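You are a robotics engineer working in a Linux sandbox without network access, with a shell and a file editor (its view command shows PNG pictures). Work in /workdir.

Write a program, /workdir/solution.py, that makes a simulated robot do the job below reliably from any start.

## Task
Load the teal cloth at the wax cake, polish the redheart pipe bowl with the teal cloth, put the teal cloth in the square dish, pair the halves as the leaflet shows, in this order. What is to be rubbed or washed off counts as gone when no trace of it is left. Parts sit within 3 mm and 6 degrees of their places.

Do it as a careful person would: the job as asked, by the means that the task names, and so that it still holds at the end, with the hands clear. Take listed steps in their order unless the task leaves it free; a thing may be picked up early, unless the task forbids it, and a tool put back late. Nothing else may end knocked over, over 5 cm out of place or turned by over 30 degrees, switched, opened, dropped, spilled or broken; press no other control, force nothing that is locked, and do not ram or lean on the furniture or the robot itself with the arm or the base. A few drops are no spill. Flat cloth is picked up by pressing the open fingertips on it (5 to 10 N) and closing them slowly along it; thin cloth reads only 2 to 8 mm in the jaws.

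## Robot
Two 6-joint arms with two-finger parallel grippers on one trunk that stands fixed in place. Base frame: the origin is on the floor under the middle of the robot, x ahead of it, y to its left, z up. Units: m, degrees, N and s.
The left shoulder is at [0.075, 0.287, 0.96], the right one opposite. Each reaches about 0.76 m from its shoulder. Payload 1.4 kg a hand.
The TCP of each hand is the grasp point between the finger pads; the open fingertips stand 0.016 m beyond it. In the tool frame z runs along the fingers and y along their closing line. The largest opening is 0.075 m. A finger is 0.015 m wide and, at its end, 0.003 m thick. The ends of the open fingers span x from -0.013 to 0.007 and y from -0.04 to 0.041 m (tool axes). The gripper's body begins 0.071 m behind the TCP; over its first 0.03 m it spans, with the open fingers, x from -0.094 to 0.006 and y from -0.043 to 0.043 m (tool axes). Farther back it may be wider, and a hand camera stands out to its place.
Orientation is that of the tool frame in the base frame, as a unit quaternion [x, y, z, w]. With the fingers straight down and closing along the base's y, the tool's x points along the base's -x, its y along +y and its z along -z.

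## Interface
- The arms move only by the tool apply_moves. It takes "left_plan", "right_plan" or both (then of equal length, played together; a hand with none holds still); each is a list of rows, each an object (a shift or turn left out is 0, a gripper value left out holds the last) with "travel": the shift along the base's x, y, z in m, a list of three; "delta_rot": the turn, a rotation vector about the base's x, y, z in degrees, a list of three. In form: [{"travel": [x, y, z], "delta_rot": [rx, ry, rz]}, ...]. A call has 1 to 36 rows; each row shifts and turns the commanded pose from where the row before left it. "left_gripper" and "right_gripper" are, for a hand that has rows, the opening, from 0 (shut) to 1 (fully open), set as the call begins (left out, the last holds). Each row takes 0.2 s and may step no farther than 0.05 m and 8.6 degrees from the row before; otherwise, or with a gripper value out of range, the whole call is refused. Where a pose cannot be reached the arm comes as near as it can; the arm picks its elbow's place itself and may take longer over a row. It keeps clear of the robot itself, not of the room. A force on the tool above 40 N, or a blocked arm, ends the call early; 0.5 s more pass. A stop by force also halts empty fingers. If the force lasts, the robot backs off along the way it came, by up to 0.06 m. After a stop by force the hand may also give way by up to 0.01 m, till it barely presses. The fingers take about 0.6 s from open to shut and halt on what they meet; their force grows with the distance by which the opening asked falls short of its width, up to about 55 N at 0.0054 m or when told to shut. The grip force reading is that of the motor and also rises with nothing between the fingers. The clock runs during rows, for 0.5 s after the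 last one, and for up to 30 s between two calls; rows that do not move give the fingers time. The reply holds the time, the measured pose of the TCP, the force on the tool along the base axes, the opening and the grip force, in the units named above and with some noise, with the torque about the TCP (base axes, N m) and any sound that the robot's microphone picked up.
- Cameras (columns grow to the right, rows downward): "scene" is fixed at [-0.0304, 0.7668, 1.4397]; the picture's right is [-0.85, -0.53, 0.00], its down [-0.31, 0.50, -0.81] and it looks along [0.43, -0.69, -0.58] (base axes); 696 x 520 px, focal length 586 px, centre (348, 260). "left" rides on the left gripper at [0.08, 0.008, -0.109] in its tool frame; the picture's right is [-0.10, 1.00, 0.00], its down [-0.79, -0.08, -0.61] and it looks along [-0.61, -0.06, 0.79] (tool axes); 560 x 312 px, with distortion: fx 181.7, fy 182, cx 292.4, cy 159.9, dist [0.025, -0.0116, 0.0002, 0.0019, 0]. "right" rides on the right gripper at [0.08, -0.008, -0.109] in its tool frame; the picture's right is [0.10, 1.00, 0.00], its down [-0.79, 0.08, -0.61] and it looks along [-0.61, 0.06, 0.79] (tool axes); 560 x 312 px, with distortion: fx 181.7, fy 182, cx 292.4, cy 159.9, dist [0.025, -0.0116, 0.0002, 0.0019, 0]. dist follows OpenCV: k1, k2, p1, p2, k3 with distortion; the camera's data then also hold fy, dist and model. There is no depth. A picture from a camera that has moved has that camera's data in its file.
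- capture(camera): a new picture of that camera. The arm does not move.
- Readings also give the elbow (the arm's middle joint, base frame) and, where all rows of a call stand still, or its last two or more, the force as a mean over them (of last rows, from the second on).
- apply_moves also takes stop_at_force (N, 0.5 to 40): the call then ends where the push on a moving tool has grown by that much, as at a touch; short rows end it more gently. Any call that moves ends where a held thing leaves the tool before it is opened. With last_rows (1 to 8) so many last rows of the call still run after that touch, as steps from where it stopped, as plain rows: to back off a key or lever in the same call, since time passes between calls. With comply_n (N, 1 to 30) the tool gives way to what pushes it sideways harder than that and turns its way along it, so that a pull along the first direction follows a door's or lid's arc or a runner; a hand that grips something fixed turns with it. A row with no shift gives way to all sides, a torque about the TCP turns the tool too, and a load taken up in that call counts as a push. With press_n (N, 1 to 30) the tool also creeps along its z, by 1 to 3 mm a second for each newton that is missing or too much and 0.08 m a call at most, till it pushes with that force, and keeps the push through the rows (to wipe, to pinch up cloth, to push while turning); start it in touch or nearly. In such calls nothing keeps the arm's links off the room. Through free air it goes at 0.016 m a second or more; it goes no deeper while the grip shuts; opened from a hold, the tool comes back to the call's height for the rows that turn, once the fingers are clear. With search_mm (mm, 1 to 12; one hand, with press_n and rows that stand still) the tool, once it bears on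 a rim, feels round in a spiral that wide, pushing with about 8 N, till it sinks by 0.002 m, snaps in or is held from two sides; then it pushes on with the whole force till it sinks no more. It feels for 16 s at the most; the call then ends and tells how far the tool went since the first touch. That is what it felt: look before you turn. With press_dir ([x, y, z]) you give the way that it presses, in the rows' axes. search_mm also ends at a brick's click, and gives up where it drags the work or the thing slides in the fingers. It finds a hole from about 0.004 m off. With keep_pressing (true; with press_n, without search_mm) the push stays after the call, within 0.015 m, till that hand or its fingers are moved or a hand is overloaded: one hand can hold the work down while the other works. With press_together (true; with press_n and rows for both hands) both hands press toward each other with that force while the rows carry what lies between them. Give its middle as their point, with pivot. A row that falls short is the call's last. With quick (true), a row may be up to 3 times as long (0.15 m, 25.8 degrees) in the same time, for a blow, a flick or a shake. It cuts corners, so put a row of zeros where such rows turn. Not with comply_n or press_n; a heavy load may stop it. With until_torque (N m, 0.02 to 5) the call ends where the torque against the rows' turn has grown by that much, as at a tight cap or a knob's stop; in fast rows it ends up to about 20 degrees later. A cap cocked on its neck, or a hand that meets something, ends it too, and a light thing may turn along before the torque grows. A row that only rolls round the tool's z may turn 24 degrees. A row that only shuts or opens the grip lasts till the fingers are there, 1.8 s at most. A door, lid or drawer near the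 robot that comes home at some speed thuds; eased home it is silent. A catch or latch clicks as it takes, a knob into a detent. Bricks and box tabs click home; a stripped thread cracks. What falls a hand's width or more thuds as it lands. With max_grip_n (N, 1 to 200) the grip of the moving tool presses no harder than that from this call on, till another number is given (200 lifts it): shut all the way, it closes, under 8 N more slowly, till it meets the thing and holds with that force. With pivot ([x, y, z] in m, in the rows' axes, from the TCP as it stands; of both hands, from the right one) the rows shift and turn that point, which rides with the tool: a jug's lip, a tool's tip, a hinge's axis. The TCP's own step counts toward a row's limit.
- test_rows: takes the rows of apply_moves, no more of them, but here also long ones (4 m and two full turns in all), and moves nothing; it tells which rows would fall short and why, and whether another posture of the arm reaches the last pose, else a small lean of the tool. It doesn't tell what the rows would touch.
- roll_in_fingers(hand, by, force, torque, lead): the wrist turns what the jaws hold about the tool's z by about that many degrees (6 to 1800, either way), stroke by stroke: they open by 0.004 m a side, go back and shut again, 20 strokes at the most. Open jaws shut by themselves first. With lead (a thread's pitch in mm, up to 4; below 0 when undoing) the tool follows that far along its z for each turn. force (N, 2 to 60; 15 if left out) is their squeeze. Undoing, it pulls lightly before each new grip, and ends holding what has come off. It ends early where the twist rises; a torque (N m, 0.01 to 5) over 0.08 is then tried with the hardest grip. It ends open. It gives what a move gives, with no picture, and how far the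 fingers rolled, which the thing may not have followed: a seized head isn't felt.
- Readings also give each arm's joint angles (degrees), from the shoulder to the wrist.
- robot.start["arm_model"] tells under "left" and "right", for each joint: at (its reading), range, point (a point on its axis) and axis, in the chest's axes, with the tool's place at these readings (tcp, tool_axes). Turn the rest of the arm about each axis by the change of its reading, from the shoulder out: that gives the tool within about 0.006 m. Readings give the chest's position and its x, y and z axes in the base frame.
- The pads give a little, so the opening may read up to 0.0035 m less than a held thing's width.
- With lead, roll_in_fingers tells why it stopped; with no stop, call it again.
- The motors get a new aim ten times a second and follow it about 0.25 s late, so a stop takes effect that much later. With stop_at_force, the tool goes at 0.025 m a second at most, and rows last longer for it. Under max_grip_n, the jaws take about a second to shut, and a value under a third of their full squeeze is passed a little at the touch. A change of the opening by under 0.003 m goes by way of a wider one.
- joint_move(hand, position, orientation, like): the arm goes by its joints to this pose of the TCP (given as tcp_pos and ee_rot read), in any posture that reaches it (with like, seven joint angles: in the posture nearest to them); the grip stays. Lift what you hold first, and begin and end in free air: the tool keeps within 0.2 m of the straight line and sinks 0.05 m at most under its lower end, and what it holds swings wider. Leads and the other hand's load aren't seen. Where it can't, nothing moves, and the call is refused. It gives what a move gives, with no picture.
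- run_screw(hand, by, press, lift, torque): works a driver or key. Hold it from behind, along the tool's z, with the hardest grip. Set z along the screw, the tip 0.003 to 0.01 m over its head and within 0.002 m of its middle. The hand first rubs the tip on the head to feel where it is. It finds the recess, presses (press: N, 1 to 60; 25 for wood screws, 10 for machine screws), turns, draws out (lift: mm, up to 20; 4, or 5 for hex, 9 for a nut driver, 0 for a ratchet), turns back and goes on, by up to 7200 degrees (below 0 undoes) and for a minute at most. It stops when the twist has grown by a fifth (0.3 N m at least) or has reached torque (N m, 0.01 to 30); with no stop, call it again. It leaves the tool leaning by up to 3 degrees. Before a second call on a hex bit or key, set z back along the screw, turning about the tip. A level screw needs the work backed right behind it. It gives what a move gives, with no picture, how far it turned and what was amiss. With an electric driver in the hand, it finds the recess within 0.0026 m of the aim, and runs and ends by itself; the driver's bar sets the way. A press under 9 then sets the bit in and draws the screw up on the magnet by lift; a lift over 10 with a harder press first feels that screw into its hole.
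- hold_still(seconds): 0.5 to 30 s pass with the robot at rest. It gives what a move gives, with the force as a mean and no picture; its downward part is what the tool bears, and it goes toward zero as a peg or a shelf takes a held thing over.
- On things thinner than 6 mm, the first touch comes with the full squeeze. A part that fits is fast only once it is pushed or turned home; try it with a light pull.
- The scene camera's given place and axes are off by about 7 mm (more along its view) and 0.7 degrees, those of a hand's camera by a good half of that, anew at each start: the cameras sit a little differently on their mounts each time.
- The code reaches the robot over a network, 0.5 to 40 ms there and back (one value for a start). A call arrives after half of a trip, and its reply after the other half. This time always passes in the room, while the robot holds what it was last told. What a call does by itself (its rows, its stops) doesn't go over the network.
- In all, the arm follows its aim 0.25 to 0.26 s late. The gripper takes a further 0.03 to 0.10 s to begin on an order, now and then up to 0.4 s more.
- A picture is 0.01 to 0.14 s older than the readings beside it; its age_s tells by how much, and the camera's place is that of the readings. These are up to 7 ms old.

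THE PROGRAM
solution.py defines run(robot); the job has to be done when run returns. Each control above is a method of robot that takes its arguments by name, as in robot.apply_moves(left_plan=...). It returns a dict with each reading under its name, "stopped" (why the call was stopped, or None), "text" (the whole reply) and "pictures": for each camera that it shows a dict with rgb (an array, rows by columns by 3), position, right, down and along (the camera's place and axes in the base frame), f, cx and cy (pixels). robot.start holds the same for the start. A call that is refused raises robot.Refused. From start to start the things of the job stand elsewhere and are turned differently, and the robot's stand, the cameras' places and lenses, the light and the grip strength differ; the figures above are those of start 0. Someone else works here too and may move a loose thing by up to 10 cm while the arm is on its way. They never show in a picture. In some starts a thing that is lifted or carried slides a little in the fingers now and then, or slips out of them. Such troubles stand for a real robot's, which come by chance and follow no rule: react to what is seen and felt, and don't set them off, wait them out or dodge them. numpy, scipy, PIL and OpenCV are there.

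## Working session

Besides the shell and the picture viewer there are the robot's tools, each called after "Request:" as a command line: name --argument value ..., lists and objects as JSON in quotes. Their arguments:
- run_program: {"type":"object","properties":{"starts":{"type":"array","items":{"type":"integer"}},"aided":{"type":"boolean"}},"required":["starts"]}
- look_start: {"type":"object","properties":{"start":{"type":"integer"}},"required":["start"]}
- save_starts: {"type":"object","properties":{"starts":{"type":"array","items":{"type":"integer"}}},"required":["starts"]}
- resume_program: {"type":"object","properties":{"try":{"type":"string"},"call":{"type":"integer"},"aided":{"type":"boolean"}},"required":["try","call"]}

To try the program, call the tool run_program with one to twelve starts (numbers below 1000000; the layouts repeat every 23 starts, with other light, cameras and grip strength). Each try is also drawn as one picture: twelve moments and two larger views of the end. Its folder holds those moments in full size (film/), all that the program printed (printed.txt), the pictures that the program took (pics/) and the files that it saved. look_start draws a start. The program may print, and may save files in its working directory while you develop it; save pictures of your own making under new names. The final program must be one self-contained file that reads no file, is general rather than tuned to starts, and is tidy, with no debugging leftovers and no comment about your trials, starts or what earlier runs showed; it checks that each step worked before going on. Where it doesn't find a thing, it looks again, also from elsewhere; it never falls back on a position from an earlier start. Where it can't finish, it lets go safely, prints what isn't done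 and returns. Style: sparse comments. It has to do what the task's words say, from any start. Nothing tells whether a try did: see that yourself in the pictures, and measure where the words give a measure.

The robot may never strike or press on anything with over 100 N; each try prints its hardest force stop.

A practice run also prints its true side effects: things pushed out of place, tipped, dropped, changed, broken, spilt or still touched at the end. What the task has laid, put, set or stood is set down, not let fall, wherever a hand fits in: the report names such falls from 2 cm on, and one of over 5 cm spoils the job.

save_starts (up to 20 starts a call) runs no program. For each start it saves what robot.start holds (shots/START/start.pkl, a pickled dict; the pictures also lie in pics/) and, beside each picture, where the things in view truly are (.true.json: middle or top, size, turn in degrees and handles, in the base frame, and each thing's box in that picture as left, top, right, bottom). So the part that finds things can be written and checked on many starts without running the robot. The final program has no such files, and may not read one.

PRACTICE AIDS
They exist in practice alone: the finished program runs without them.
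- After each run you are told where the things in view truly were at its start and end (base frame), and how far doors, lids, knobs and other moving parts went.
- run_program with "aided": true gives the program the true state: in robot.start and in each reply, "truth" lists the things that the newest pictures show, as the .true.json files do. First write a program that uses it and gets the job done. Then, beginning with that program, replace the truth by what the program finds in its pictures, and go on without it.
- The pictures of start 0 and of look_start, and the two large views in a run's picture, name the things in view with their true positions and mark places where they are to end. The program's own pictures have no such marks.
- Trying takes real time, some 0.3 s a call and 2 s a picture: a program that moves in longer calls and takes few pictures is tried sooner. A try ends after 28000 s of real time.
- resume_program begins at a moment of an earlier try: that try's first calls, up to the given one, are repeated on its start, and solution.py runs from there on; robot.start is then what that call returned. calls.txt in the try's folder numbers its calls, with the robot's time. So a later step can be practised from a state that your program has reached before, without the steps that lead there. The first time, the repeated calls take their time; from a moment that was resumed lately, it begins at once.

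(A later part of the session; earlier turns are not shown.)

```bash
cd /workdir && cat src/e_world.py
```

```text
from d_arms import *

FLAT = spread((1, 1, 0.02), (0.02, 0.02, 0.8))
PARTS = [f'{wood} {kind}' for kind in ('bowl', 'stem') for wood in WOODS]


def describe(name):
    words = name.split()
    return SHAPES[words[-1]], WOODS.get(words[0], 'wood')


def likeness(view, body, blockers=()):
    """Shares of the body's outline that are in view, that have its colour, and of its surroundings that do not."""
    if view.depth(body.middle) < 0.04:
        return 0., 0., 0.
    pieces, others = body.pieces(), [b for b in blockers if b is not body]
    uv = view.project(np.vstack(pieces))
    if any(b.shape is SHAPES['rack'] and off_rack(b, body) == 0 for b in others):
        pieces = [np.maximum(P, (-9, -9, TABLE + RACK_TOP)) for P in pieces]
    nearer = [p for b in others if b.shape is not SHAPES['rack'] and b.middle[2] > body.middle[2] - 0.012
              and view.depth(b.middle) < view.depth(body.middle) for p in b.pieces()]
    alike = [p for b in others if b.material == body.material for p in b.pieces()]
    shown = ~view.hidden & ~view.cover(nearer, 1)
    whole = cv2.erode(view.cover(pieces[:1]).astype(np.uint8), np.ones((2, 2))) > 0
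    inside, around = whole & shown, view.cover(pieces, 4) & ~view.cover(pieces + alike, 1) & shown
    if inside.sum() < 12:
        return 0., 0., 0.
    image = view.maps[body.material]
    return (inside.sum() / whole.sum() * view.shows(uv, -1, False).mean(), image[inside].mean(),
            1 - image[around].sum() / (around.sum() + 10))


def off_rack(rack, body):
    return norm(np.maximum(np.abs(apply(inv(rack.T), body.middle)[:2] + (0.005, 0)) - (0.042, 0.165), 0))


def merit(view, body, blockers=()):
    """From 0 to 1, how surely the picture shows the body where it has been fitted."""
    shown, fill, apart = likeness(view, body, blockers)
    return body.support * ramp(fill, 0.25, 0.8) * ramp(apart, 0.2, 0.85) * ramp(shown, 0.15, 0.6) * (body.seen > 12)


def vantage(view, body):
    """How fit a view is to judge a thing: near enough, and not too flat."""
    sight = view.T[:3, 3] - body.middle
    return ramp(norm(sight), 0.68, 0.3) * ramp(sight[2] / norm(sight), 0.1, 0.36) * (view.depth(body.middle) > 0.04)


def snugness(view, body, blockers):
    return body.support * ramp(likeness(view, body, blockers)[1], 0.25, 0.8)


def slide(view, body, image, reach):
    """Shifts a body over the table to where its outline covers most of its colour, and gives that score."""
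    uv = view.project(apply(body.T, body.shape.points))
    low = np.floor(uv.min(0)).astype(int) - 3
    size = np.ceil(uv.max(0)).astype(int) + 4 - low
    if size.max() > 220:
        return -1.
    inside = np.zeros(size[::-1], np.uint8)
    cv2.fillConvexPoly(inside, cv2.convexHull(np.rint((uv - low) * 16).astype(np.int32)), 255, cv2.LINE_AA, 4)
    inside = cv2.erode(inside, np.ones((2, 2)), anchor=(0, 0)).astype(np.float32) / 255
    template = 1.5 * inside - 0.5 * cv2.dilate(inside, np.ones((5, 5)))
    patch = cv2.warpAffine(image, np.float32([[1, 0, reach - low[0]], [0, 1, reach - low[1]]]), tuple((size + 2 * reach).tolist()))
    _, score, _, at = cv2.minMaxLoc(cv2.matchTemplate(patch, template, cv2.TM_CCORR))
    middle = body.middle
    body.T = shift(*(view.on_level(view.project(middle) + np.array(at) - reach, middle[2]) - middle)) @ body.T
    return score


def locate(view, name, seed, blockers, rest=np.eye(4)):
    """The best fit of a thing that lies on the table near a pixel, turned any way."""
    shape, material = describe(name)
    taken = view.hidden | view.cover([p for b in blockers for p in b.pieces()])
    image = np.where(taken, -0.05, view.maps[material] - 0.45).astype(np.float32)
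    middle = apply(rest, shape.middle)
    at = view.on_level(seed, TABLE + middle[2])
    reach = int(np.clip(0.014 * view.f[0] / max(view.depth(at), 0.05), 4, 22))
    bodies = [Body(shape, on_table(*at[:2], yaw) @ shift(*-middle[:2]) @ rest, 36 * FLAT, material) for yaw in range(0, 360, 10)]
    scores = np.array([slide(view, b, image, reach) for b in bodies])
    peaks = np.flatnonzero((scores >= np.roll(scores, 1)) & (scores >= np.roll(scores, -1)) & (scores > 0.6 * scores.max()))
    peaks = peaks[np.argsort(-scores[peaks])[:3]]
    best = None
    for k in sorted(set(peaks) | set((peaks[:2] + 18) % 36)):
        body = bodies[k]
        slide(view, body, image, 3)
        fit(view, [body], None, blockers, (3, 2, 1.6))
        body.merit = merit(view, body, blockers) * (ramp(likeness(view, body, blockers)[2], 0.6, 0.85) if name == 'wax' else 1)
        if best is None or body.merit > best.merit:
            best = body
    return best


def find_rack(view, sway):
    """The rack is a long strip of wood with a rail along its far side."""
    shape, first = SHAPES['rack'], view.T
    image = np.pad(cv2.GaussianBlur(np.where(view.hidden, 0.4, view.maps['wood']).astype(np.float32), (0, 0), 2), 1)
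    weight = np.repeat([1., -1.], [len(shape.probes), len(shape.around)])
    grid = np.stack(np.meshgrid(np.arange(0.4, 0.78, 0.012), np.arange(-0.35, 0.42, 0.012), np.arange(-24, 25, 4)), -1).reshape(-1, 3)
    scores = []
    for some in np.array_split(grid, 20):
        uv = view.project(apply(on_table(*some.T), np.vstack([shape.probes, shape.around])))
        u, v = np.moveaxis(np.clip(np.rint(uv) + 1, 0, view.size + 1).astype(int), -1, 0)
        scores.append(image[v, u] @ weight)
    fits = []
    for place in grid[np.argsort(-np.concatenate(scores))[:8]]:
        view.T, rack = first, Body(shape, on_table(*place), 900 * FLAT, 'wood')
        fit(view, [rack], sway, (), (6, 4, 3, 2, 1.6))
        rack.merit = rack.support * ramp(rack.seen, 60, 200) * ramp(likeness(view, rack)[1], 0.2, 0.55)
        fits.append(rack)
    view.T = first
    return max(fits, key=lambda b: b.merit)


class World:
    """What is known about the things on the table, kept up to date from the hand cameras."""
    CELLS = np.stack(np.meshgrid(np.arange(0.15, 0.9, 0.01), np.arange(-0.6, 0.75, 0.01), TABLE), -1).reshape(-1, 3)

    def __init__(self, robot):
        self.robot, self.calibration, self.arms = robot, Calibration(), []
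        self.arms += [Arm(robot, name, self.calibration, self.arms) for name in SIDE]
        self.left, self.right = self.arms
        self.rack = Body(SHAPES['rack'], on_table(0.6, 0.05), material='wood')
        self.things, self.last_seen = {}, {}
        self.bare, self.covered = np.zeros((2, len(self.CELLS)))

    def other(self, arm):
        return self.right if arm is self.left else self.left

    def bodies(self):
        return [self.rack] + list(self.things.values())

    def picture(self, arm):
        return View(self.robot.capture(camera=arm.name)['pictures'][arm.name])

    def find_mount(self, arm):
        """Finds the camera's place on the hand from the outline of the open fingers."""
        view = self.picture(arm)
        edges = hand_outline(arm.gap, arm.side)
        on = np.vstack([edges[:, 0] + s * (edges[:, 1] - edges[:, 0]) for s in (0.1, 0.3, 0.5, 0.7, 0.9)])
        out = np.tile(edges[:, 2], (5, 1)) * 0.0015
        dark = ramp(np.log(view.rgb.max(2) + 6), 4.7, 4.1)
        hand = Body(Shape([], [[a, b, (1, 0, 0), (1, 0, 0)] for a, b, _ in edges]), np.eye(4))
        for seed in range(4):
            view.T = arm.mount
            home_in(view, [(dark, np.vstack([on - out, on + out]), np.repeat([1., -1.], len(on)))], spread(4.5, 0.2), seed)
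            fit(view, [hand], spread(5, 0.25), (), (4, 3, 2, 2), [arm.mount])
            if hand.support > 0.8:
                arm.mount = view.T
                return True
        return False

    def hide_arm(self, view, arm):
        links = np.array(chain(arm.side, arm.q)[1])
        balls = [(*(a + s * (b - a)), 0.05) for a, b in zip(links, links[1:]) for s in np.linspace(0, 1, 7)]
        hand = hand_balls(arm.gap, arm.side)
        balls = np.vstack([balls, np.column_stack([apply(arm.T, hand[:, :3]), hand[:, 3] + 0.006])])
        corners = np.vstack([ring(1.1, 8), ring(1.1, 8)[:, [0, 2, 1]], ring(1.1, 8)[:, [2, 0, 1]]])
        view.hidden |= view.cover([b[:3] + b[3] * corners for b in balls if view.depth(b[:3]) > b[3] + 0.02])

    def overview(self, picture):
        """The rack as the scene camera shows it past the arms."""
        view = View(picture)
        for arm in self.arms:
            self.hide_arm(view, arm)
        view.read_colours()
        return find_rack(view, spread(7, 0.6))

    def look(self, arm, focus=()):
        """Takes a picture, and corrects the hand's pose and the things by it. Those in focus may have moved."""
        view = self.picture(arm)
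        self.calibration.advance(arm.side, arm.q)
        expected, sway, _ = self.calibration.expect(arm.side, arm.q, arm.mount)
        view.T = expected
        view.hidden = view.cover([apply(arm.T, piece) for piece in hand_pieces(arm.gap)], 2)
        self.hide_arm(view, self.other(arm))
        view.read_colours()
        view.hidden |= cv2.dilate((view.maps['teal'] > 0.6).astype(np.uint8), np.ones((3, 3))) > 0
        if arm.held and arm.held.shape.solids:
            self.check_held(view, arm)
        view.fresh = set()
        doubt = np.sqrt(np.trace(sway[:3, :3])) / 0.2 * view.f[0] + np.radians(np.sqrt(np.trace(sway[3:, 3:]))) * view.f[0]
        best = (0., expected, {}, None)
        for attempt in range(8 if doubt > 14 else 3):
            view.T = expected
            if doubt > 7 or attempt:
                self.align(view, sway * 1.5 + spread(2, 0.5), attempt)
            best = max(best, self.fit_all(view, expected, sway, focus), key=lambda fitted: fitted[0] + 0.03 * (fitted is best))
            if best[0] > 0.78 or attempt and best[0] > 0.7:
                break
        view.score, view.T, fits, cov = best
        if view.score > (0.65 if doubt > 10 else 0.4):
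            self.calibration.learn(arm.side, arm.q, arm.mount, view.T, cov)
        else:
            view.T, fits = expected, {}
        view.rack = fits.pop('rack', None) is not None
        view.sure = doubt < 14 or view.rack
        if view.sure:
            self.review(view, fits, focus)
        snap(self, view, arm)  # dev
        return view

    def in_view(self, view, body):
        P = apply(body.T, body.shape.probes)
        return (view.shows(view.project(P)) & (view.depth(P) > 0.04)).mean()

    def align(self, view, cov, seed):
        shape = self.rack.shape
        probes = [(view.maps['wood'], apply(self.rack.T, np.vstack([shape.probes, shape.around])),
                   np.repeat([1., -1.], [len(shape.probes), len(shape.around)]))]
        probes += [(view.maps[b.material], apply(b.T, b.shape.probes), np.full(len(b.shape.probes), 0.5))
                   for b in self.things.values() if b.shape.solids and self.in_view(view, b) > 0.5]
        home_in(view, probes, cov, seed)

    def fit_all(self, view, expected, sway, focus):
        """Fits the camera and the things in view, and again without those that disagree."""
        start, known = view.T, dict(self.things, rack=self.rack)
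        weights = {n: len(edge_points(view, b, known.values())[0]) for n, b in known.items()
                   if b.shape.solids and self.in_view(view, b) > (0.1 if n == 'rack' else 0.25)}
        weights = {n: w * (1 if n == 'rack' else known[n].trust) for n, w in weights.items() if w > (60 if n == 'rack' else 20)}
        names = list(weights)
        for _ in range(3):
            view.T = start
            fits = {n: self.rack.moved() if n == 'rack' else self.things[n].moved(cov=self.looseness(n, n in focus)) for n in names}
            blockers = [b for n, b in [('rack', self.rack), *self.things.items()] if n not in fits] + list(fits.values())
            cov = fit(view, list(fits.values()), sway, blockers, (4, 2.5, 1.8), [expected])
            for n, b in fits.items():
                b.merit = b.support * (b.seen > 60) if n == 'rack' else merit(view, b, blockers)
            agree = [n for n, b in fits.items() if b.merit > (0.6 if n == 'rack' else 0.45)]
            if agree == names:
                break
            names = agree
        surprise = between(expected, view.T) @ inv(sway) @ between(expected, view.T)
        score = sum(weights[n] * fits[n].support for n in names) / (sum(weights.values()) + 1e-6) * ramp(surprise, 150, 50)
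        return score, view.T, {n: fits[n] for n in names}, cov

    def looseness(self, name, doubted):
        body = self.things[name]
        if body.middle[2] > TABLE + 0.021:
            return spread(1.5, 2) if doubted else spread(0.3, 0.5)
        return body.cov + FLAT * (16 if doubted else 1.5)

    def review(self, view, fits, focus):
        """Keeps what fitted, and searches the picture for things that are unknown or have gone from their place."""
        for name, body in list(self.things.items()):
            if name in fits:
                fits[name].trust = max(body.trust, fits[name].merit * vantage(view, body))
                self.things[name] = fits[name]
                view.fresh.add(name)
            elif body.shape.solids and vantage(view, body) > 0.5:
                shown, fill, _ = likeness(view, body, self.bodies())
                if shown > 0.6:
                    body.trust *= 0.3 if fill < 0.4 else 0.8
        held = [a.held.name for a in self.arms if a.held]
        doubted = {n for n in focus if n not in fits or fits[n].merit < 0.75}
        doubted |= {n for n in ['wax'] + PARTS if n not in self.things or self.things[n].trust < 0.65}
        for material in WOODS.values():
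            kinds = [n for n in ['wax'] + PARTS if describe(n)[1] == material and n not in held]
            if doubted & set(kinds):
                self.search(view, material, kinds, doubted)
        if 'cloth' not in held:
            self.find_cloth(view)
        if 'dish' in doubted or 'dish' not in self.things or self.things['dish'].trust < 0.65:
            self.find_dish(view)
        self.note_bare(view)
        self.last_seen.update({name: self.things[name].middle for name in view.fresh & set(self.things)})

    def blobs(self, view, material, sure):
        """Patches of a material on the table that no known thing explains, each with its size against a bowl's."""
        free = ~view.hidden & ~view.cover([p for b in sure for p in b.pieces()], 2)
        mask = cv2.morphologyEx(((view.maps[material] > 0.5) & free).astype(np.uint8), cv2.MORPH_OPEN, np.ones((3, 3)))
        count, labels, stats, centres = cv2.connectedComponentsWithStats(mask)
        for k in range(1, count):
            at = view.on_level(centres[k], TABLE + 0.012)
            usual = Body(SHAPES['bowl'], on_table(*at[:2], 45))
            if stats[k, 4] > 25 and 0.17 < at[0] < 0.88 and -0.58 < at[1] < 0.62 and vantage(view, usual) > 0.2:
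                blob = (labels == k).astype(np.uint8)
                around = (cv2.dilate(blob, np.ones((11, 11))) > cv2.dilate(blob, np.ones((5, 5)))) & free
                if around.sum() > 10 and view.maps['table'][around].mean() > 0.4:
                    yield centres[k], stats[k, 4] / max(view.cover(usual.pieces()).sum(), 1)

    def search(self, view, material, kinds, doubted):
        sure = [self.rack] + [b for n, b in self.things.items() if n not in doubted and b.trust > 0.5]
        for seed, size in self.blobs(view, material, sure):
            found = {n: locate(view, n, seed, sure) for n in kinds if (1.2 < size < 5 if n == 'wax' else 0.2 < size < 1.9)}
            found = {n: b for n, b in found.items() if b and b.merit > 0.5 and off_rack(self.rack, b) > 0.005}
            if not found:
                continue
            name = max(found, key=lambda n: found[n].merit + 0.05 * (n in doubted))
            body = found[name]
            body.trust = body.merit * vantage(view, body)
            rivals = {n: b for n, b in self.things.items() if n == name or b.shape.solids and norm((b.middle - body.middle)[:2]) < 0.024}
            if all(body.merit > b.merit + 0.03 if n in view.fresh else body.trust > b.trust for n, b in rivals.items()):
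                for n in rivals:
                    del self.things[n]
                self.things[name] = body
                view.fresh = view.fresh - set(rivals) | {name}

    def from_above(self, view, image, height, step=0.002):
        """The picture laid flat on a level, and the place of each of its cells."""
        P = np.stack(np.meshgrid(np.arange(0.13, 0.72, step), np.arange(-0.56, 0.45, step), TABLE + height), -1)[:, :, 0]
        uv = view.project(P)
        shown = view.shows(uv) & (view.depth(P) > 0.04) & (norm(P - view.T[:3, 3]) < 0.5)
        return view.sample(image, uv), shown, P

    def find_cloth(self, view):
        known = self.things.get('cloth')
        if known:
            uv = view.project(apply(known.T, known.shape.probes))
            bare = view.shows(uv) & (view.depth(known.middle) > 0.05) & (view.sample(view.maps['table'], uv) > 0.5)
            known.trust *= 0.3 if bare.mean() > 0.6 else 1
        teal, shown, P = self.from_above(view, view.maps['teal'], 0.004)
        count, labels, stats, _ = cv2.connectedComponentsWithStats((teal > 0.5).astype(np.uint8))
        if count > 1 and 300 < stats[1:, 4].max() < 4000:
            blob = labels == 1 + stats[1:, 4].argmax()
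            (x, y), size, angle = cv2.minAreaRect(P[blob][:, :2].astype(np.float32))
            edge = ndimage.binary_dilation(blob, iterations=9) & ~ndimage.binary_dilation(blob, iterations=5)
            cloth = Body(SHAPES['cloth'], on_table(x, y, angle + 90 * (size[0] > size[1])), material='teal')
            cloth.patch, cloth.trust = P[blob], shown[edge].mean() * ramp(norm(cloth.middle - view.T[:3, 3]), 0.7, 0.35)
            if known is None or cloth.trust > min(0.8, known.trust):
                self.things['cloth'] = cloth
                view.fresh.add('cloth')

    def find_dish(self, view):
        """The dish is a bright rim of known size: all four sides must stand out from the table."""
        known = self.things.get('dish')
        if known and self.in_view(view, known) > 0.3:
            dish = known.moved(cov=16 * FLAT)
            fit(view, [dish], None, (), (4, 3, 2))
            if dish.support > 0.7 and dish.seen > 30 and known.trust > 0.6:
                dish.trust, self.things['dish'] = known.trust, dish
                view.fresh.add('dish')
                return
            known.trust *= 0.4 if dish.support < 0.35 and dish.seen > 40 else 1
        light, shown, P = self.from_above(view, np.ascontiguousarray(view.tint[..., 2]), 0.016)
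        plain, _, _ = self.from_above(view, ramp(norm(view.tint[..., :2]), 0.2, 0.12), 0.016)
        teal, _, _ = self.from_above(view, view.maps['teal'], 0.016)
        plain = cv2.blur(np.maximum(plain * shown, cv2.dilate(teal, np.ones((5, 5)))), (35, 35))
        step = [cv2.GaussianBlur(cv2.Sobel(light, cv2.CV_32F, 1 - k, k) / 8, (0, 0), 1.) * shown for k in (0, 1)]
        best, place = 0., None
        for yaw in range(0, 180, 5):
            R, sides = rz(yaw)[:2, :2], []
            for out, half, span in (((1, 0), 31, 19), ((-1, 0), 31, 19), ((0, 1), 26, 24), ((0, -1), 26, 24)):
                n = R @ out
                kernel = np.zeros((81, 81), np.float32)
                ends = [tuple(np.rint(40 + n * half + s * span * np.array([-n[1], n[0]])).astype(int).tolist()) for s in (1, -1)]
                cv2.line(kernel, *ends, 1.)
                fall = np.clip(-(step[0] * np.float32(n[0]) + step[1] * np.float32(n[1])), -0.06, 0.06)
                sides.append(cv2.dilate(cv2.filter2D(fall, -1, kernel / kernel.sum()), np.ones((3, 3))))
            score = (np.min(sides, 0) + np.mean(sides, 0)) / 0.12 * ramp(plain, 0.6, 0.85)
            if score.max() > best:
                best, place = score.max(), on_table(*P.reshape(-1, 3)[score.argmax(), :2], yaw)
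        if best > 0.35:
            dish = Body(SHAPES['dish'], place, 16 * FLAT)
            fit(view, [dish], None, (), (3, 2))
            dish.merit = dish.trust = dish.support * ramp(best, 0.2, 0.6)
            if dish.trust > 0.4 and (known is None or dish.trust > min(known.trust, 0.6)):
                self.things['dish'] = dish
                view.fresh.add('dish')

    def note_bare(self, view):
        """Counts, for each patch of the table, the pictures that show it bare and those that show something unknown."""
        uv = view.project(self.CELLS)
        u, v = np.clip(np.rint(uv), 0, view.size - 1).astype(int).T
        known = view.cover([p for b in self.bodies() for p in b.pieces()], 3)
        shown = view.shows(uv) & ~known[v, u] & (view.depth(self.CELLS) > 0.04) & (norm(self.CELLS - view.T[:3, 3]) < 0.55)
        table = view.maps['table'][v, u] > 0.3
        self.bare += shown & table
        self.covered += shown & ~table

    def check_held(self, view, arm):
        """Measures how the part sits in the fingers, which it may have slid in."""
        held, R = arm.held, block_diag(arm.T[:3, :3], arm.T[:3, :3])
        tight, loose = spread((0.8, 0.3, 0.8), (0.6, 0.8, 0.6)), spread((4, 0.4, 4), (1, 8, 1))
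        part = held.moved(arm.T @ held.grasped, R @ tight @ R.T)
        fit(view, [part], None, [self.rack], (2.5, 2, 1.6))
        part.merit = snugness(view, part, [self.rack])
        if part.merit < held.merit - 0.1:
            for slid in [shift(x, 0, z) @ pose(ry(a)) for x, z in ((0, 0), (0, 0.005), (0.004, 0.004), (0.005, 0), (0.006, 0.008))
                         for a in (0, -12, 12)]:
                other = held.moved(arm.T @ slid @ held.grasped, R @ loose @ R.T)
                fit(view, [other], None, [self.rack], (5, 3, 2, 1.6))
                other.merit = snugness(view, other, [self.rack])
                if other.merit > part.merit + 0.08:
                    part, held.grasped = other, inv(arm.T) @ other.T
                    trace('slid', between(held.T, held.grasped), other.merit)  # dev
        held.T, held.merit = inv(arm.T) @ part.T, part.merit
        view.hidden |= view.cover(part.pieces(), 2)
```

```bash
cd /workdir && cat src/f_plan.py src/g_hands.py
```

```text
from e_world import *

PAD = np.array([(0.007, 0, -0.05), (0.007, 0, 0.016), (-0.008, 0, 0.016), (-0.013, 0, 0.01), (-0.03, 0, -0.012)])
PICK_GAP, RACK_GAP = 0.052, 0.038
LEAFLET = (shift(0.07) @ pose(ry(18)) @ shift(0.02, 0, 0.14), np.array([0.02, 0.2, 0.14]))
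PLATFORM = (shift(0, 0, 0.86), np.array([0.175, 0.5, 0.045]))


Grasp = namedtuple('Grasp', 'T gap width cost')
Leg = namedtuple('Leg', 'arm grasp place last cost')


def grasp(kind, azimuth, tilt, back=0., up=0., aside=0., gap=PICK_GAP, on_studs=False):
    """The tool's pose on a part: low on its sides and as near its middle as the studs allow, or on its ends or studs."""
    R = aim(azimuth, tilt)
    edge = np.vstack([np.linspace(a, b, 25) for a, b in zip(PAD, PAD[1:])]) @ R.T
    z = (0.0035 if kind == 'stem' else 0.009) + up - edge[:, 2].min()
    cost = 250 * back + 250 * up + 0.05 * max(-tilt, 0) + 150 * (PICK_GAP - gap)
    if azimuth % 180:
        return Grasp(pose(R, (0, -(R @ (0, 0, 0.009))[1] - back * R[1, 2], z)), gap + LENGTH - WIDTH - 0.004, LENGTH, cost + 2)
    if on_studs:
        return Grasp(pose(R, STUD[kind] - R @ (0.002, 0, 0.011) + (0, aside, 0.001)), gap + 0.008, WIDTH + 0.008, cost + 8)
    places = np.arange(-0.05, 0.02, 0.0005)
    free = norm(edge + np.outer(places, (1, 0, 0))[:, None] + (0, 0, z) - STUD[kind]).min(1) > STUD_RADIUS + 0.003
    x = min(places[free.argmin() - 1], -(R @ TIP)[0])
    return Grasp(pose(R, (x - back, aside, z)), gap, WIDTH, cost)


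def plain_grasps(kind):
    return [grasp(kind, a, t) for a in (0, 180) for t in (-12, -4, 4, 12, 20, 27, 33, 38, 42, 45, 48, 50, 52)]


def awkward_grasps(kind):
    """For parts that lie far out or close beside something."""
    ways = [dict(back=b, up=u) for b in (0, 0.006, 0.012) for u in (0, 0.004, 0.009) if kind == 'bowl' or b < 0.01 and u < 0.005]
    ways += [dict(on_studs=True)]
    openings = [{}, dict(gap=0.04)] + [dict(gap=0.038, aside=y) for y in (-0.0035, 0.0035)]
    return [grasp(kind, a, t, **way, **opening) for a in ((0, 180, 90, -90) if kind == 'bowl' else (0, 180))
            for t in (4, 20, 27, 33, 38, 42, 45, 48, 51, 54, 56, 58) for way in ways for opening in openings]


GRASPS = {kind: (plain_grasps(kind), awkward_grasps(kind)) for kind in STUD}


def box_distance(P, T, half):
    return norm(np.maximum(np.abs(apply(inv(T), P)) - half, 0))


class Planner:
    """Chooses hands and grasps, and places on the table where a part is put down to be taken anew."""

    def __init__(self, world, skip=()):
        self.world = world
        bodies = [world.rack] + [b for n, b in world.things.items() if n not in skip]
        self.boxes = [(b.T @ T, half) for b in bodies for T, half in b.shape.boxes] + [PLATFORM]
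        self.foreign = cKDTree(np.vstack([world.CELLS[world.covered > world.bare, :2], [(9, 9)]]))

    def crowding(self, T, balls):
        """A cost that grows as the hand nears things; those only guessed at are never ruled out."""
        P, radius = apply(T, balls[..., :3]), balls[..., 3]
        height = P[..., 2] - radius - TABLE
        sure = np.where(radius > 0.01, 2.5 * height, 1.)
        guessed = box_distance(P, self.world.rack.T @ LEAFLET[0], LEAFLET[1]) - radius
        low = (height < 0.065) | (P[..., 0] < 0.23)
        sure[low] = np.minimum(sure[low], np.min([box_distance(P[low], *b) for b in self.boxes], 0) - radius[low])
        low = height < 0.04
        beside = self.foreign.query(P[low][:, :2], distance_upper_bound=0.06)[0] - radius[low]
        guessed[low] = np.minimum(guessed[low], np.maximum(beside, height[low] - 0.028))
        sure, guessed = sure.min(-1), guessed.min(-1)
        return np.where(sure > -0.0015, 7 * ramp(sure, 0.014, 0) ** 2 + 12 * ramp(sure, 0.004, -0.0015)
                        + 16 * ramp(guessed, 0.01, -0.012) ** 2, np.inf)

    def cost(self, arm, T, gaps):
        """The cost of tool poses, each with its opening."""
        room = joint_room(arm.joints(T))
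        cost, fine = np.full(room.shape, np.inf), room > 0
        if fine.any():
            gaps, index = np.unique(np.broadcast_to(gaps, room.shape)[fine], return_inverse=True)
            balls = np.array([hand_balls(gap, arm.side) for gap in gaps])[index]
            cost[fine] = 5 * ramp(room[fine], 22, 0) ** 2 + self.crowding(T[fine], balls)
        return cost

    def costs(self, grasps, places, gap=None):
        """For each place of a part, the cost of each hand with each grasp."""
        T = np.reshape(places, (-1, 1, 4, 4)) @ np.array([g.T for g in grasps])
        return np.hstack([self.cost(arm, T, gap or [g.gap for g in grasps]) for arm in self.world.arms])

    def free_room(self, P):
        """How far points on the table lie from anything but bare table."""
        world = self.world
        unknown = cKDTree(world.CELLS[world.covered >= world.bare, :2])
        return np.min([box_distance(P, *b) for b in self.boxes] + [unknown.query(P[:, :2])[0] + 0.015], 0)

    def spots(self, count=14):
        P = self.world.CELLS
        P = P[(P[:, 0] > 0.265) & (P[:, 0] < 0.54) & (P[:, 1] > -0.36) & (P[:, 1] < 0.42)]
        room = self.free_room(P)
        worth, chosen = np.where(room > 0.04, np.minimum(room, 0.075) - 0.06 * np.abs(P[:, 1]), -1), []
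        while len(chosen) < count and worth.max() > 0:
            chosen.append(worth.argmax())
            worth[norm(P - P[chosen[-1]]) < 0.055] = -1
        return P[chosen], 3 * ramp(room[chosen], 0.07, 0.04)

    def staging(self):
        P, cost = self.spots()
        yaws = np.arange(0, 360, 15)
        return on_table(P[:, :1], P[:, 1:2], yaws).reshape(-1, 4, 4), np.repeat(cost, len(yaws))

    def route(self, kind, start, goals, goal_costs):
        """The first leg of the cheapest way to any goal, which goal_costs prices for given grasps."""
        grasps, awkward = GRASPS[kind]
        cost = self.costs(awkward, start).reshape(2, -1).min(0) + [g.cost for g in awkward]
        grasps = grasps + [awkward[k] for k in np.argsort(cost)[:14] if np.isfinite(cost[k])]
        leg = 10 + np.tile([g.cost for g in grasps], 2)
        first = leg + self.costs(grasps, start)[0]
        places, table = goals, goal_costs(grasps)
        ahead = table.min(0)
        if (first + ahead).min() > 20 + ahead.min():
            stages, extra = self.staging()
            middle, places = self.costs(grasps, stages), np.concatenate([goals, stages])
            for _ in range(3):
                table = np.vstack([table[:len(goals)], middle + (extra + (middle + leg + ahead).min(1))[:, None]])
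                ahead = table.min(0)
        k = (first + ahead).argmin()
        best = table[:, k].argmin()
        return Leg(self.world.arms[k // len(grasps)], grasps[k % len(grasps)], places[best], best < len(goals), (first + ahead)[k])

    def route_home(self, kind, start, home):
        """A stem may come down slightly nose-up where the arm is too short otherwise."""
        def prices(grasps):
            pitches = (0, 3, 6, 9) if kind == 'stem' else (0,)
            costs = [self.costs(grasps, home @ pose(ry(-a), (0, 0, 0.0004 * a)), RACK_GAP) + 0.8 * a for a in pitches]
            return np.where(np.tile([g.width == WIDTH for g in grasps], 2), np.min(costs, 0), np.inf)
        return self.route(kind, start, home[None], prices)
from f_plan import *

GRIP = 25
SURVEY = ((0.42, -25, 0.93, 32), (0.53, -28, 0.88, 35), (0.52, -8, 0.88, 35), (0.40, 15, 0.89, 15),
          (0.26, -5, 0.90, 5), (0.27, -55, 0.90, 5), (0.40, -50, 0.90, 20))


def polar(side, radius, outward, z, tilt):
    """A pose by its distance from the shoulder and its angle away from the robot's middle."""
    R = rz(side * outward)
    return pose(aim(side * outward, tilt), (0.06, 0.3 * side, z) + radius * R[:, 0])


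def parked(side):
    return pose(aim(0, 10), (0.27, 0.38 * side, 0.93))


def hover(T):
    return shift(*(0.055 * UP - 0.03 * T[:3, 2] * (1, 1, 0))) @ T


class Hands(World):
    """Looking, picking up and setting down."""

    def park(self, arm):
        if norm(arm.T[:3, 3] - parked(arm.side)[:3, 3]) > 0.05:
            arm.travel(parked(arm.side), 0.075)

    def move(self, arm, T, height=0.06, **options):
        """Sends one hand somewhere, with the other out of its way."""
        if not self.other(arm).steadying:
            self.park(self.other(arm))
        arm.travel(T, height, **options)

    def begin(self):
        racks = [self.overview(self.robot.start['pictures']['scene'])]
        for arm in self.arms:
            arm.jump(ik(arm.side, parked(arm.side)))
        for outward in (45, 15, -30):
            if max(rack.merit for rack in racks) < 0.7:
                for arm in self.arms:
                    arm.travel(polar(arm.side, 0.22, outward, 0.95, 10))
                racks.append(self.overview(self.robot.capture(camera='scene')['pictures']['scene']))
        rack = max(racks, key=lambda rack: rack.merit)
        trace('rack', rack.T[:3, 3] * 1e3, [round(r.merit, 2) for r in racks])  # dev
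        if rack.merit < 0.45:
            raise Trouble('the rack was not found')
        self.rack = rack.moved(cov=spread(0.01, 0.01))
        for arm in self.arms:
            mounted = False
            for place in SURVEY:
                self.move(arm, polar(arm.side, *place))
                mounted = mounted or self.find_mount(arm)
                view = self.look(arm)
                trace(arm.name, 'survey', mounted, view.rack, view.score)  # dev

    def viewpoint(self, arm, point, veer=0):
        """A pose from which the hand's camera sees a point of the table just below the fingers."""
        azimuth = np.degrees(np.arctan2(point[1] - 0.3 * arm.side, point[0] - 0.06)) + veer
        tilts = np.arange(5., 48, 3)
        R = aim(azimuth, tilts)
        eye = np.r_[point[:2], TABLE + 0.175] - np.outer(0.17 * np.tan(np.radians(tilts + 20)), rz(azimuth)[:, 0])
        poses = pose(R, eye - R @ arm.mount[:3, 3])
        fine = (joint_room(arm.joints(poses)) > 8) & (poses[:, 0, 3] > 0.25)
        return poses[fine.argmax()] if fine.any() else None

    def look_at(self, point, focus, veer=0):
        for arm in sorted(self.arms, key=lambda a: (a.held is not None, -a.side * point[1])):
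            T = self.viewpoint(arm, point, veer)
            if T is not None and not arm.steadying:
                self.move(arm, T, opening=None if arm.held else OPEN)
                return self.look(arm, focus)

    def sight(self, arm, name):
        return name in self.look(arm, [name]).fresh

    def lose(self, name):
        if name in self.things:
            self.things[name].trust = min(self.things[name].trust, 0.2)
        raise Trouble(f'the {name} is not where it was')

    def find(self, name):
        """A thing whose place is unsure is looked for round where it last was, then all over the table."""
        points = []
        if name in self.last_seen:
            points += [(self.last_seen[name] + d, veer) for d, veer in zip([0, 0, *ring(0.09, 4)], (0, 35, 0, 0, 0, 0))]
        points += [(np.array([x, y, TABLE]), 0) for y in (-0.2, -0.4, 0., 0.2, 0.4) for x in (0.5, 0.7, 0.3)]
        for point, veer in points:
            if name in self.things and self.things[name].trust > 0.5:
                return self.things[name]
            trace('seeking', name, point * 1e3)  # dev
            self.look_at(point, [name], veer)
        raise Trouble(f'the {name} was not found')

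    def reach_for(self, arm, name, grasp):
        """Brings the open fingers round a part in steps, with a look after each."""
        planned = self.things[name].T
        self.move(arm, hover(planned @ grasp.T), opening=OPEN)
        if not self.sight(arm, name):
            self.lose(name)
        for height in (0.028, 0.) if grasp.gap >= PICK_GAP else (0.028, 0.014, 0.):
            moved = between(planned, self.things[name].T)
            if norm(moved[:3]) > 0.012 or norm(moved[3:]) > 12:
                raise Trouble(f'the {name} has moved')
            arm.go(shift(z=height) @ self.things[name].T @ grasp.T, 0.012, opening=grasp.gap)
            for _ in range(3):
                seen = self.sight(arm, name)
                if name not in self.things or not seen and height > 0.02 and self.things[name].trust < 0.4:
                    self.lose(name)
                goal = shift(z=height) @ self.things[name].T @ grasp.T
                trace('reach', height, seen, self.things[name].merit, arm.miss(goal, TIP))  # dev
                across = 1.5 if grasp.gap >= PICK_GAP else 0.8
                if arm.settle(goal, TIP, (across, across, 4 if height else 1.5), 2.5) == 0 or grasp.gap >= PICK_GAP:
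                    break
        if norm(arm.miss(goal, TIP)[:3]) > 0.004:
            raise Trouble(f'the fingers did not get round the {name}')

    def take_hold(self, arm, name, grasp):
        self.reach_for(arm, name, grasp)
        arm.grip(0, GRIP)
        trace('shut', arm.gap * 1e3)  # dev
        if abs(arm.gap - grasp.width) > 0.003:
            raise Trouble(f'the grip on the {name} is not square')

    def pick(self, arm, name, grasp):
        self.take_hold(arm, name, grasp)
        self.sight(arm, name)
        part = self.things.pop(name)
        T = inv(arm.T) @ part.T
        trace('in hand', between(inv(grasp.T), T))  # dev
        axis = T[:3, np.abs(T[1, :3]).argmax()]
        T[:3, :3] = turn(np.degrees(np.cross(axis, (0, np.sign(axis[1]), 0)))) @ T[:3, :3]
        T[1, 3] -= apply(T, (0, 0, part.shape.middle[2]))[1]
        arm.held = Body(part.shape, T, material=part.material)
        arm.held.name, arm.held.grasped, arm.held.width = name, T, arm.gap

    def watch(self, arm, focus=()):
        """A look with something in the hand."""
        if not self.still_holds(arm):
            raise Trouble(f'the {arm.held.name} slipped out of the fingers')
        return self.look(arm, focus)

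    def carry(self, arm, place):
        self.move(arm, place @ inv(arm.held.T), 0.065)
        self.watch(arm)

    def bring(self, arm, place, step=0.01, **options):
        arm.follow(arm.line(arm.within_reach(place @ inv(arm.held.T), arm.held.T[:3, 3]), step), **options)
        self.watch(arm)

    def off(self, arm, place):
        """How the held part lies in the frame of its place."""
        return between(np.eye(4), inv(place) @ arm.T @ arm.held.T)

    def height_over(self, arm, place):
        return apply(inv(place) @ arm.T @ arm.held.T, arm.held.shape.points)[:, 2].min()

    def release(self, arm, T, gap):
        held, arm.held = arm.held, None
        self.things[held.name] = part = held.moved(T, 4 * FLAT)
        self.last_seen[held.name] = part.middle
        part.trust = 0.8
        arm.relax(rest=4, opening=gap)
        arm.go(shift(z=0.03) @ arm.T, 0.012)
        self.sight(arm, held.name)

    def put_down(self, arm, place, gap):
        self.carry(arm, shift(z=0.035) @ place)
        self.bring(arm, shift(z=0.006) @ place)
        for _ in range(3):
            height = self.height_over(arm, place)
            trace('down', self.off(arm, place), height * 1e3, arm.held.merit)  # dev
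            if height < 0.0012:
                break
            arm.go(shift(z=-height - 0.0015) @ arm.T, 0.004, touching=True)
            self.watch(arm)
        T = arm.T @ arm.held.T
        self.release(arm, on_table(T[0, 3], T[1, 3], yaw_of(T)), gap)

    def align_over(self, arm, home, back, height, mm):
        """Holds the part square over its home, a little short of the rail."""
        place = shift(z=height) @ shift(*-back * self.rack.T[:3, 0]) @ home
        self.bring(arm, place, 0.008)
        for _ in range(4):
            trace('over', height * 1e3, self.off(arm, place), arm.held.merit)  # dev
            if arm.settle(place @ inv(arm.held.T), arm.held.T[:3, 3], mm, (1.5, 1.5, 0.6 * mm[1] / 0.35), 2) == 0:
                return
            self.watch(arm)

    def sink(self, arm, depth, sideways=0.):
        point = arm.held.T[:3, 3]
        goal = shift(0, sideways, -depth) @ arm.T
        q = arm.correction(goal, point, np.sqrt(np.diag(spread(0.3, (1.5, 1.5, 0.5)))), [0, 1, 3, 4, 5])
        arm.follow(np.linspace(arm.q, q, 5)[1:], touching=True)
        self.watch(arm)

    def seat_bowl(self, arm, home):
        self.carry(arm, shift(-0.008, 0, 0.035) @ home)
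        self.align_over(arm, home, 0.005, 0.014, (2, 1.2, 4))
        for attempt in range(4):
            self.align_over(arm, home, 0.0002, POCKET_DEPTH + 0.003, (0.5, 0.35, 1.8))
            self.sink(arm, self.off(arm, home)[2] + 0.002)
            trace('sunk', self.off(arm, home), arm.force)  # dev
            if self.off(arm, home)[2] > 0.0015:
                self.sink(arm, self.off(arm, home)[2] + 0.002)
                trace('sunk', self.off(arm, home), arm.force)  # dev
            if self.off(arm, home)[2] < 0.002:
                break
        self.release(arm, home, RACK_GAP)

    def seat_stem(self, arm, home):
        self.carry(arm, shift(-0.006, 0, 0.025) @ home)
        self.align_over(arm, home, 0.003, 0.011, (2, 1.2, 4))
        self.align_over(arm, home, 0.0003, 0.004, (0.7, 0.5, 2))
        for _ in range(3):
            self.sink(arm, self.height_over(arm, home) + 0.001)
            trace('sunk', self.off(arm, home), self.height_over(arm, home) * 1e3, arm.force)  # dev
            if self.height_over(arm, home) < 0.001:
                break
        self.release(arm, home, RACK_GAP)

    def home(self, name):
        wood, kind = name.split()
        return self.rack.T @ POCKETS[wood] @ (SEAT if kind == 'stem' else np.eye(4))

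    def planner(self, name):
        return Planner(self, [name, name.replace('stem', 'bowl')])

    def move_part(self, name, route, finish):
        """Follows a route leg by leg, planning anew each time the part lies on the table."""
        for _ in range(5):
            leg = route(self.find(name).T)
            trace('LEG', name, leg.arm.name, leg.last, leg.cost, 'tilt', np.degrees(np.arccos(-leg.grasp.T[2, 2])), 'gap', leg.grasp.gap * 1e3, leg.place[:2, 3] * 1e3, yaw_of(leg.place))  # dev
            if not np.isfinite(leg.cost):
                raise Trouble(f'no hand can get at the {name}')
            self.pick(leg.arm, name, leg.grasp)
            if leg.last:
                return finish(leg)
            self.put_down(leg.arm, leg.place, leg.grasp.gap)
        raise Trouble(f'the {name} did not get to its place')

    def pair(self, name):
        kind, home = name.split()[1], self.home(name)
        seat = self.seat_bowl if kind == 'bowl' else self.seat_stem
        self.move_part(name, lambda T: self.planner(name).route_home(kind, T, home), lambda leg: seat(leg.arm, home))
        trace('DONE', name, between(home, self.things[name].T), self.things[name].merit, true(name))  # dev

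    def recover(self):
        """Back to empty hands above the table; the cloth alone stays in its hand."""
        for arm in self.arms:
            held, arm.steadying = arm.held, False
            if held and not self.still_holds(arm):
                self.last_seen[held.name], arm.held = arm.T[:3, 3], None
            if not arm.held and arm.lowest(arm.T) < 0.05:
                arm.relax(rest=3, opening=max(arm.gap + 0.012, RACK_GAP))
            arm.rise(0.065, 0.012)
        for arm in self.arms:
            if arm.held and arm.held.shape.solids:
                self.set_aside(arm)

    def still_holds(self, arm):
        return abs(arm.gap - arm.held.width) < 0.01 if arm.held.shape.solids else arm.gap > 0.0012

    def set_aside(self, arm):
        planner = Planner(self)
        places, extra = planner.staging()
        cost = planner.cost(arm, places @ inv(arm.held.T), PICK_GAP) + extra + 10 * norm(places[:, :3, 3] - arm.T[:3, 3])
        self.put_down(arm, places[cost.argmin()], arm.gap + 0.016)
```

```bash
cd /workdir && cat src/h_job.py src/hooks.py dev.py sn.py; nproc; free -g
```

```text
from g_hands import *

BOWL = 'redheart bowl'
PINCH_GAP = 0.045
HANGING = Shape([], outline(rectangle((-0.04, 0.04), (-0.015, 0.015), 0.035), UP))
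HOLD = grasp('bowl', 0, 45, back=0.011)
RUB = pose(ry(20) @ aim(90, 5), (0.011, 0, 0.002)) @ shift(*-TIP)


def tips_at(R, point):
    return pose(R, point) @ shift(*-TIP)


class Job(Hands):
    """The steps of the task. The right hand works the cloth while the left one steadies the bowl."""

    def easiest(self, arm, point, azimuths, gap, skip, turn_cost=0.):
        """The most upright comfortable pose with the fingertips at a point."""
        azimuth, tilt = np.meshgrid(azimuths, np.arange(4, 42, 3))
        poses = tips_at(aim(azimuth, tilt), point)
        cost = Planner(self, skip).cost(arm, poses, gap) + 0.1 * tilt + turn_cost
        if not np.isfinite(cost.min()):
            raise Trouble(f'the {arm.name} hand cannot get at the {skip[0]}')
        return poses.reshape(-1, 4, 4)[cost.argmin()]

    def beside(self, arm, T):
        """Above a pose and to the side nearer the arm, so that the hanging cloth hides nothing there."""
        poses = shift(z=0.07) @ T @ pose(p=[(0, -0.06, 0), (0, 0.06, 0)])
        return poses[norm(poses[:, :2, 3] - (0.3, 0.3 * arm.side)).argmin()]

    def take_cloth(self):
        arm = self.right
        cloth, skew = self.find('cloth'), np.tile([0, -12, 12, -25, 25], 2)
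        T = self.easiest(arm, cloth.middle, yaw_of(cloth.T) + np.repeat([0, 180], 5) + skew, PINCH_GAP, ['cloth'], 0.12 * np.abs(skew))
        self.move(arm, shift(z=0.035) @ hover(T), opening=OPEN)
        self.look(arm, ['cloth'])
        if self.things['cloth'].trust < 0.5 or norm(self.things['cloth'].middle - cloth.middle) > 0.015:
            raise Trouble('the cloth has moved')
        T = shift(*self.things['cloth'].middle - cloth.middle) @ T
        arm.go(shift(z=0.025) @ T, 0.015, opening=PINCH_GAP)
        view = self.look(arm)
        if view.sample(view.maps['teal'], view.project(apply(T, TIP) + ring(0.012, 8))).mean() < 0.5:
            self.lose('cloth')
        arm.go(shift(z=0.007) @ T, 0.008)
        arm.settle(shift(z=0.005) @ T, TIP, (3, 3, 3), 4)
        arm.go(shift(z=-0.014) @ T, 0.005, touching=True)
        arm.send(rest=10, opening=0, max_grip_n=7)
        arm.send(rest=3, opening=0, max_grip_n=200)
        trace('pinch', arm.gap * 1e3, 'tilt', np.degrees(np.arccos(-T[2, 2])), arm.force, arm.miss(T, TIP))  # dev
        self.things.pop('cloth')
        arm.held = Body(HANGING, shift(*TIP))
        arm.held.name = 'cloth'
        arm.go(shift(z=0.07) @ T, 0.01)
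        self.watch(arm)

    def scrub(self, arm, T, normal, along, depth, strokes):
        """Presses the cloth on a face and moves it to and fro; tells whether it stayed on the face, and how far it went."""
        arm.go(shift(*0.008 * normal) @ T, 0.008)
        pressed = shift(*-depth * normal) @ T
        arm.go(pressed, 0.005, touching=True)
        swing = np.tile([0.5, 1, 1, 0.5, -0.5, -1, -1, -0.5], strokes // 2)
        arm.follow(arm.joints(pose(p=np.outer(np.r_[swing, 0], along)) @ pressed), touching=True)
        miss = -arm.miss(T, TIP)[:3]
        trace('scrub', miss * 1e3, miss @ normal * 1e3, arm.force, arm.gap * 1e3)  # dev
        arm.go(shift(*0.04 * normal) @ T, 0.012)
        return miss @ normal > -0.6 * depth

    def load_cloth(self):
        arm = self.right
        wax = self.find('wax')
        top = apply(wax.T, (0, 0, 0.032))
        T = self.easiest(arm, top, yaw_of(wax.T) + np.arange(0, 360, 15), 0.004, ['wax'])
        self.move(arm, self.beside(arm, T), 0.045)
        if 'wax' not in self.watch(arm, ['wax']).fresh:
            self.lose('wax')
        if norm(self.things['wax'].middle - wax.middle) > 0.015:
            raise Trouble('the wax has moved')
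        T = shift(*self.things['wax'].middle - wax.middle) @ T
        arm.go(shift(z=0.04) @ T, 0.015)
        if not self.scrub(arm, T, UP, 0.024 * wax.T[:3, 1], 0.012, 8):
            self.lose('wax')
        self.watch(arm)

    def bench_costs(self, planner, places):
        cost = planner.cost(self.left, places @ HOLD.T, HOLD.gap) + planner.cost(self.right, places @ SEAT @ RUB, 0.004)
        return cost + 20 * ramp(norm(places[..., :3, 3] - self.things['wax'].middle), 0.19, 0.1)

    def bench_bowl(self):
        """Puts the bowl where one hand can hold it and the other rub it."""
        self.find('wax')

        def route(start):
            planner = Planner(self, [BOWL])
            places, extra = planner.staging()
            cost = extra + self.bench_costs(planner, places)
            best = np.argsort(cost)[:25]
            return planner.route('bowl', start, places[best], lambda grasps: planner.costs(grasps, places[best]) + 2 * cost[best, None])

        self.move_part(BOWL, route, lambda leg: self.put_down(leg.arm, leg.place, leg.grasp.gap))

    def haze(self, view):
        """How grey the bowl is, as its green over its red."""
        bowl = self.things[BOWL]
        inside = cv2.erode(view.cover(bowl.pieces()[:1]).astype(np.uint8), np.ones((5, 5))) > 0
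        return view.tint[inside & ~view.hidden, 0]

    def polish(self):
        left, right = self.arms
        self.take_hold(left, BOWL, HOLD)
        left.steadying = True
        for lap in range(3):
            for k in range(3):
                view = self.look(left, [BOWL])
                red = self.haze(view)
                trace('red', lap, k, np.percentile(red, [5, 25, 50, 75, 95]) * 100)  # dev
                face = self.things[BOWL].T @ SEAT
                T, normal = face @ RUB, face[:3, 2]
                if k == 0:
                    right.travel(shift(*0.05 * normal + 0.03 * face[:3, 0]) @ T, 0.045)
                    right.go(shift(*0.035 * normal) @ T, 0.015)
                self.watch(right)
                right.settle(shift(*0.03 * normal) @ T, TIP, (2, 2, 8), 4)
                self.scrub(right, T, normal, 0.009 * face[:3, 0], 0.011, 8)
            right.go(shift(*0.06 * normal + 0.04 * face[:3, 0]) @ T, 0.015)
            if lap == 1:
                self.load_cloth()
        self.park(right)
        view = self.look(left, [BOWL])
        trace('red', np.percentile(self.haze(view), [5, 25, 50, 75, 95]) * 100)  # dev
        left.steadying = False
        left.relax(rest=4, opening=PICK_GAP)
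        left.go(hover(left.T), 0.012)
        self.look(left, [BOWL])

    def put_cloth(self):
        arm = self.right
        dish = self.find('dish')
        T = self.easiest(arm, apply(dish.T, (0, 0, 0.016)), yaw_of(dish.T) + np.array([90, -90, 0, 180]), 0.03, ['dish'], np.array([0, 0, 4, 4]))
        self.move(arm, shift(z=0.09) @ T, 0.045)
        self.watch(arm, ['dish'])
        if self.things['dish'].trust < 0.5 or norm(self.things['dish'].middle - dish.middle) > 0.015:
            raise Trouble('the dish has moved')
        T = shift(*self.things['dish'].middle - dish.middle) @ T
        arm.go(shift(z=0.04) @ T, 0.015)
        arm.settle(shift(z=0.04) @ T, TIP, (2, 2, 8), 5)
        arm.go(T, 0.007, touching=True)
        arm.held = None
        arm.relax(rest=4, opening=0.03)
        arm.go(shift(z=0.1) @ T, 0.015)
        self.look(arm, ['dish', 'cloth'])
        trace('cloth in dish', apply(inv(self.things['dish'].T), self.things['cloth'].middle) * 1e3)  # dev

    def persist(self, step, *arguments, tries=4):
        """Does a step, and after any trouble clears up and tries it again."""
        for attempt in range(tries):
            try:
                if attempt:
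                    self.recover()
                return step(*arguments)
            except Trouble as trouble:
                trace('TROUBLE', trouble)  # dev
                last = trouble
        raise last
"""dev-only tracing; the build strips every line that ends in '# dev'"""
import numpy as np, pickle, os
S={'rec':None,'f':None,'n':0}
def fmt(a):
    if isinstance(a,np.ndarray):
        a=a.astype(float)
        if a.shape==(6,): a=a*[1e3,1e3,1e3,1,1,1]
        return '['+' '.join(f'{x:.1f}' for x in a.ravel())+']'
    return f'{a:.2f}' if isinstance(a,(float,np.floating)) else str(a)
def trace(*a):
    r=S['rec']
    if r is None: return
    if S['f'] is None: S['f']=open('trace.txt','w')
    S['f'].write(f"{len(r.log)-1} p{S['n']} t{r.t:.0f} "+' '.join(fmt(x) for x in a)+'\n'); S['f'].flush()
def snap(w,v,arm):
    r=S['rec']
    if r is None: return
    S['n']+=1
    r.snaps.append(dict(call=len(r.log)-1,T=v.T,arm=arm.name,score=v.score,fresh=set(v.fresh),hidden=np.packbits(v.hidden),rack=w.rack.T,tool=arm.T,mount=arm.mount,
        things={n:(b.T,b.support,b.merit,b.trust) for n,b in w.things.items()},held=arm.held and hasattr(arm.held,'grasped') and (arm.held.name,arm.T@arm.held.T,arm.held.merit)))
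def true(name):
    r=S['rec']; t=r and r.truth.get({'wax':'wax cake','dish':'square dish'}.get(name,name.replace(' ',' pipe ')))
    if not t: return ''
    c=np.array(r.first['teal cloth']['centre'])+(.130,.108,0)
    return f"TRUE {np.round((np.array(t['centre'])-c)*1e3-(0,0,-2),1).tolist()} {t.get('yaw')} {t.get('tilt','')}"
import pickle, time, os, glob, json, sys
import numpy as np
class Rec:
    """dev-only proxy that logs calls and replies"""
    def __init__(s, robot):
        s.r=robot; s.start=robot.start; s.Refused=robot.Refused; s.log=[('start',{},s.strip(robot.start))]; s.truth={}; s.snaps=[]; s.t=0
        s.note(robot.start); s.first=dict(s.truth)
        import hooks; hooks.S['rec']=s
    def note(s,r):
        for t in r.get('truth',[]):
            if 'centre' in t: s.truth[t['name']]=t
    def strip(s,r):
        r=dict(r); r['pictures']={c:{k:v for k,v in p.items() if k!='rgb'} for c,p in r.get('pictures',{}).items()}
        return r
    def __getattr__(s,name):
        def f(**kw):
            try: r=getattr(s.r,name)(**kw)
            except s.Refused as e:
                s.log.append((name,kw,{'refused':str(e)})); raise
            s.log.append((name,kw,s.strip(r))); s.note(r); s.t=r.get('t',s.t)
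            if len(s.log)%40==0: s.save()
            return r
        return f
    def save(s):
        import gzip
        pickle.dump(s.log,open('log.pkl','wb')); pickle.dump(s.snaps,gzip.open('snaps.pkl.gz','wb',1))
def load(run):
    import cv2
    d=sorted(glob.glob(f'/workdir/runs/{run}') or glob.glob(f'/workdir/runs/{run}*'))[0]
    log=pickle.load(open(d+'/log.pkl','rb'))
    files=sorted(glob.glob(d+'/pics/*.png'),key=lambda f:int(os.path.basename(f).split('_')[0]))
    first=[f for f in files if os.path.basename(f).startswith('000')]; rest=[f for f in files if f not in first]
    k=0
    for i,(n,kw,r) in enumerate(log):
        for c,p in r.get('pictures',{}).items():
            if i==0: p['file']=[f for f in first if c in os.path.basename(f)][0] if first else None
            else:
                p['file']=rest[k]; k+=1; assert c in p['file'],(i,c,p['file'])
    return log
def pic(p):
    import cv2
    return dict(p,rgb=cv2.imread(p['file'])[...,::-1].copy())
"""sn.py RUN picture-numbers [cols scale crop]: overlays of the program's own fits"""
from vis import *
import gzip,pickle
def snaps(run):
    d=sorted(glob.glob(f'/workdir/runs/{run}') or glob.glob(f'/workdir/runs/{run}*'))[0]
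    return dev.load(run),pickle.load(gzip.open(d+'/snaps.pkl.gz'))
def view_of(log,s):
    v=View(dev.pic(log[s['call']][2]['pictures'][s['arm']])); v.T=s['T']; v.hidden=np.unpackbits(s['hidden']).reshape(v.hidden.shape)>0; return v
def overlay(log,s,k,scale=1,crop=None,marks=True):
    v=view_of(log,s); B=[Body(SHAPES['rack'],s['rack'])]; B[0].support=1
    for n,(T,su,m,t) in s['things'].items():
        b=Body(SHAPES[n.split()[-1]],T); b.support=float(n in s['fresh']); B.append(b)
    if s['held']:
        b=Body(SHAPES[s['held'][0].split()[-1]],s['held'][1]); b.support=s['held'][2]; B.append(b); v.hidden[:]=False
    im=draw(v,B if marks else [],scale,crop,B,mask=False); cv2.putText(im,f"p{k} {s['arm'][0]} {s['score']:.2f}",(4,18),0,.6,(0,0,255),2); return im
if __name__=='__main__':
    a=sys.argv; log,S=snaps(a[1]); crop=eval(a[5]) if len(a)>5 else None
    save([overlay(log,S[abs(k)-1],abs(k),float(a[4]) if len(a)>4 else 1,crop,k>0) for k in eval(a[2])],int(a[3]) if len(a)>3 else 3)
2
               total        used        free      shared  buff/cache   available
Mem:               3           0           3           0           0           3
Swap:              0           0           0
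```

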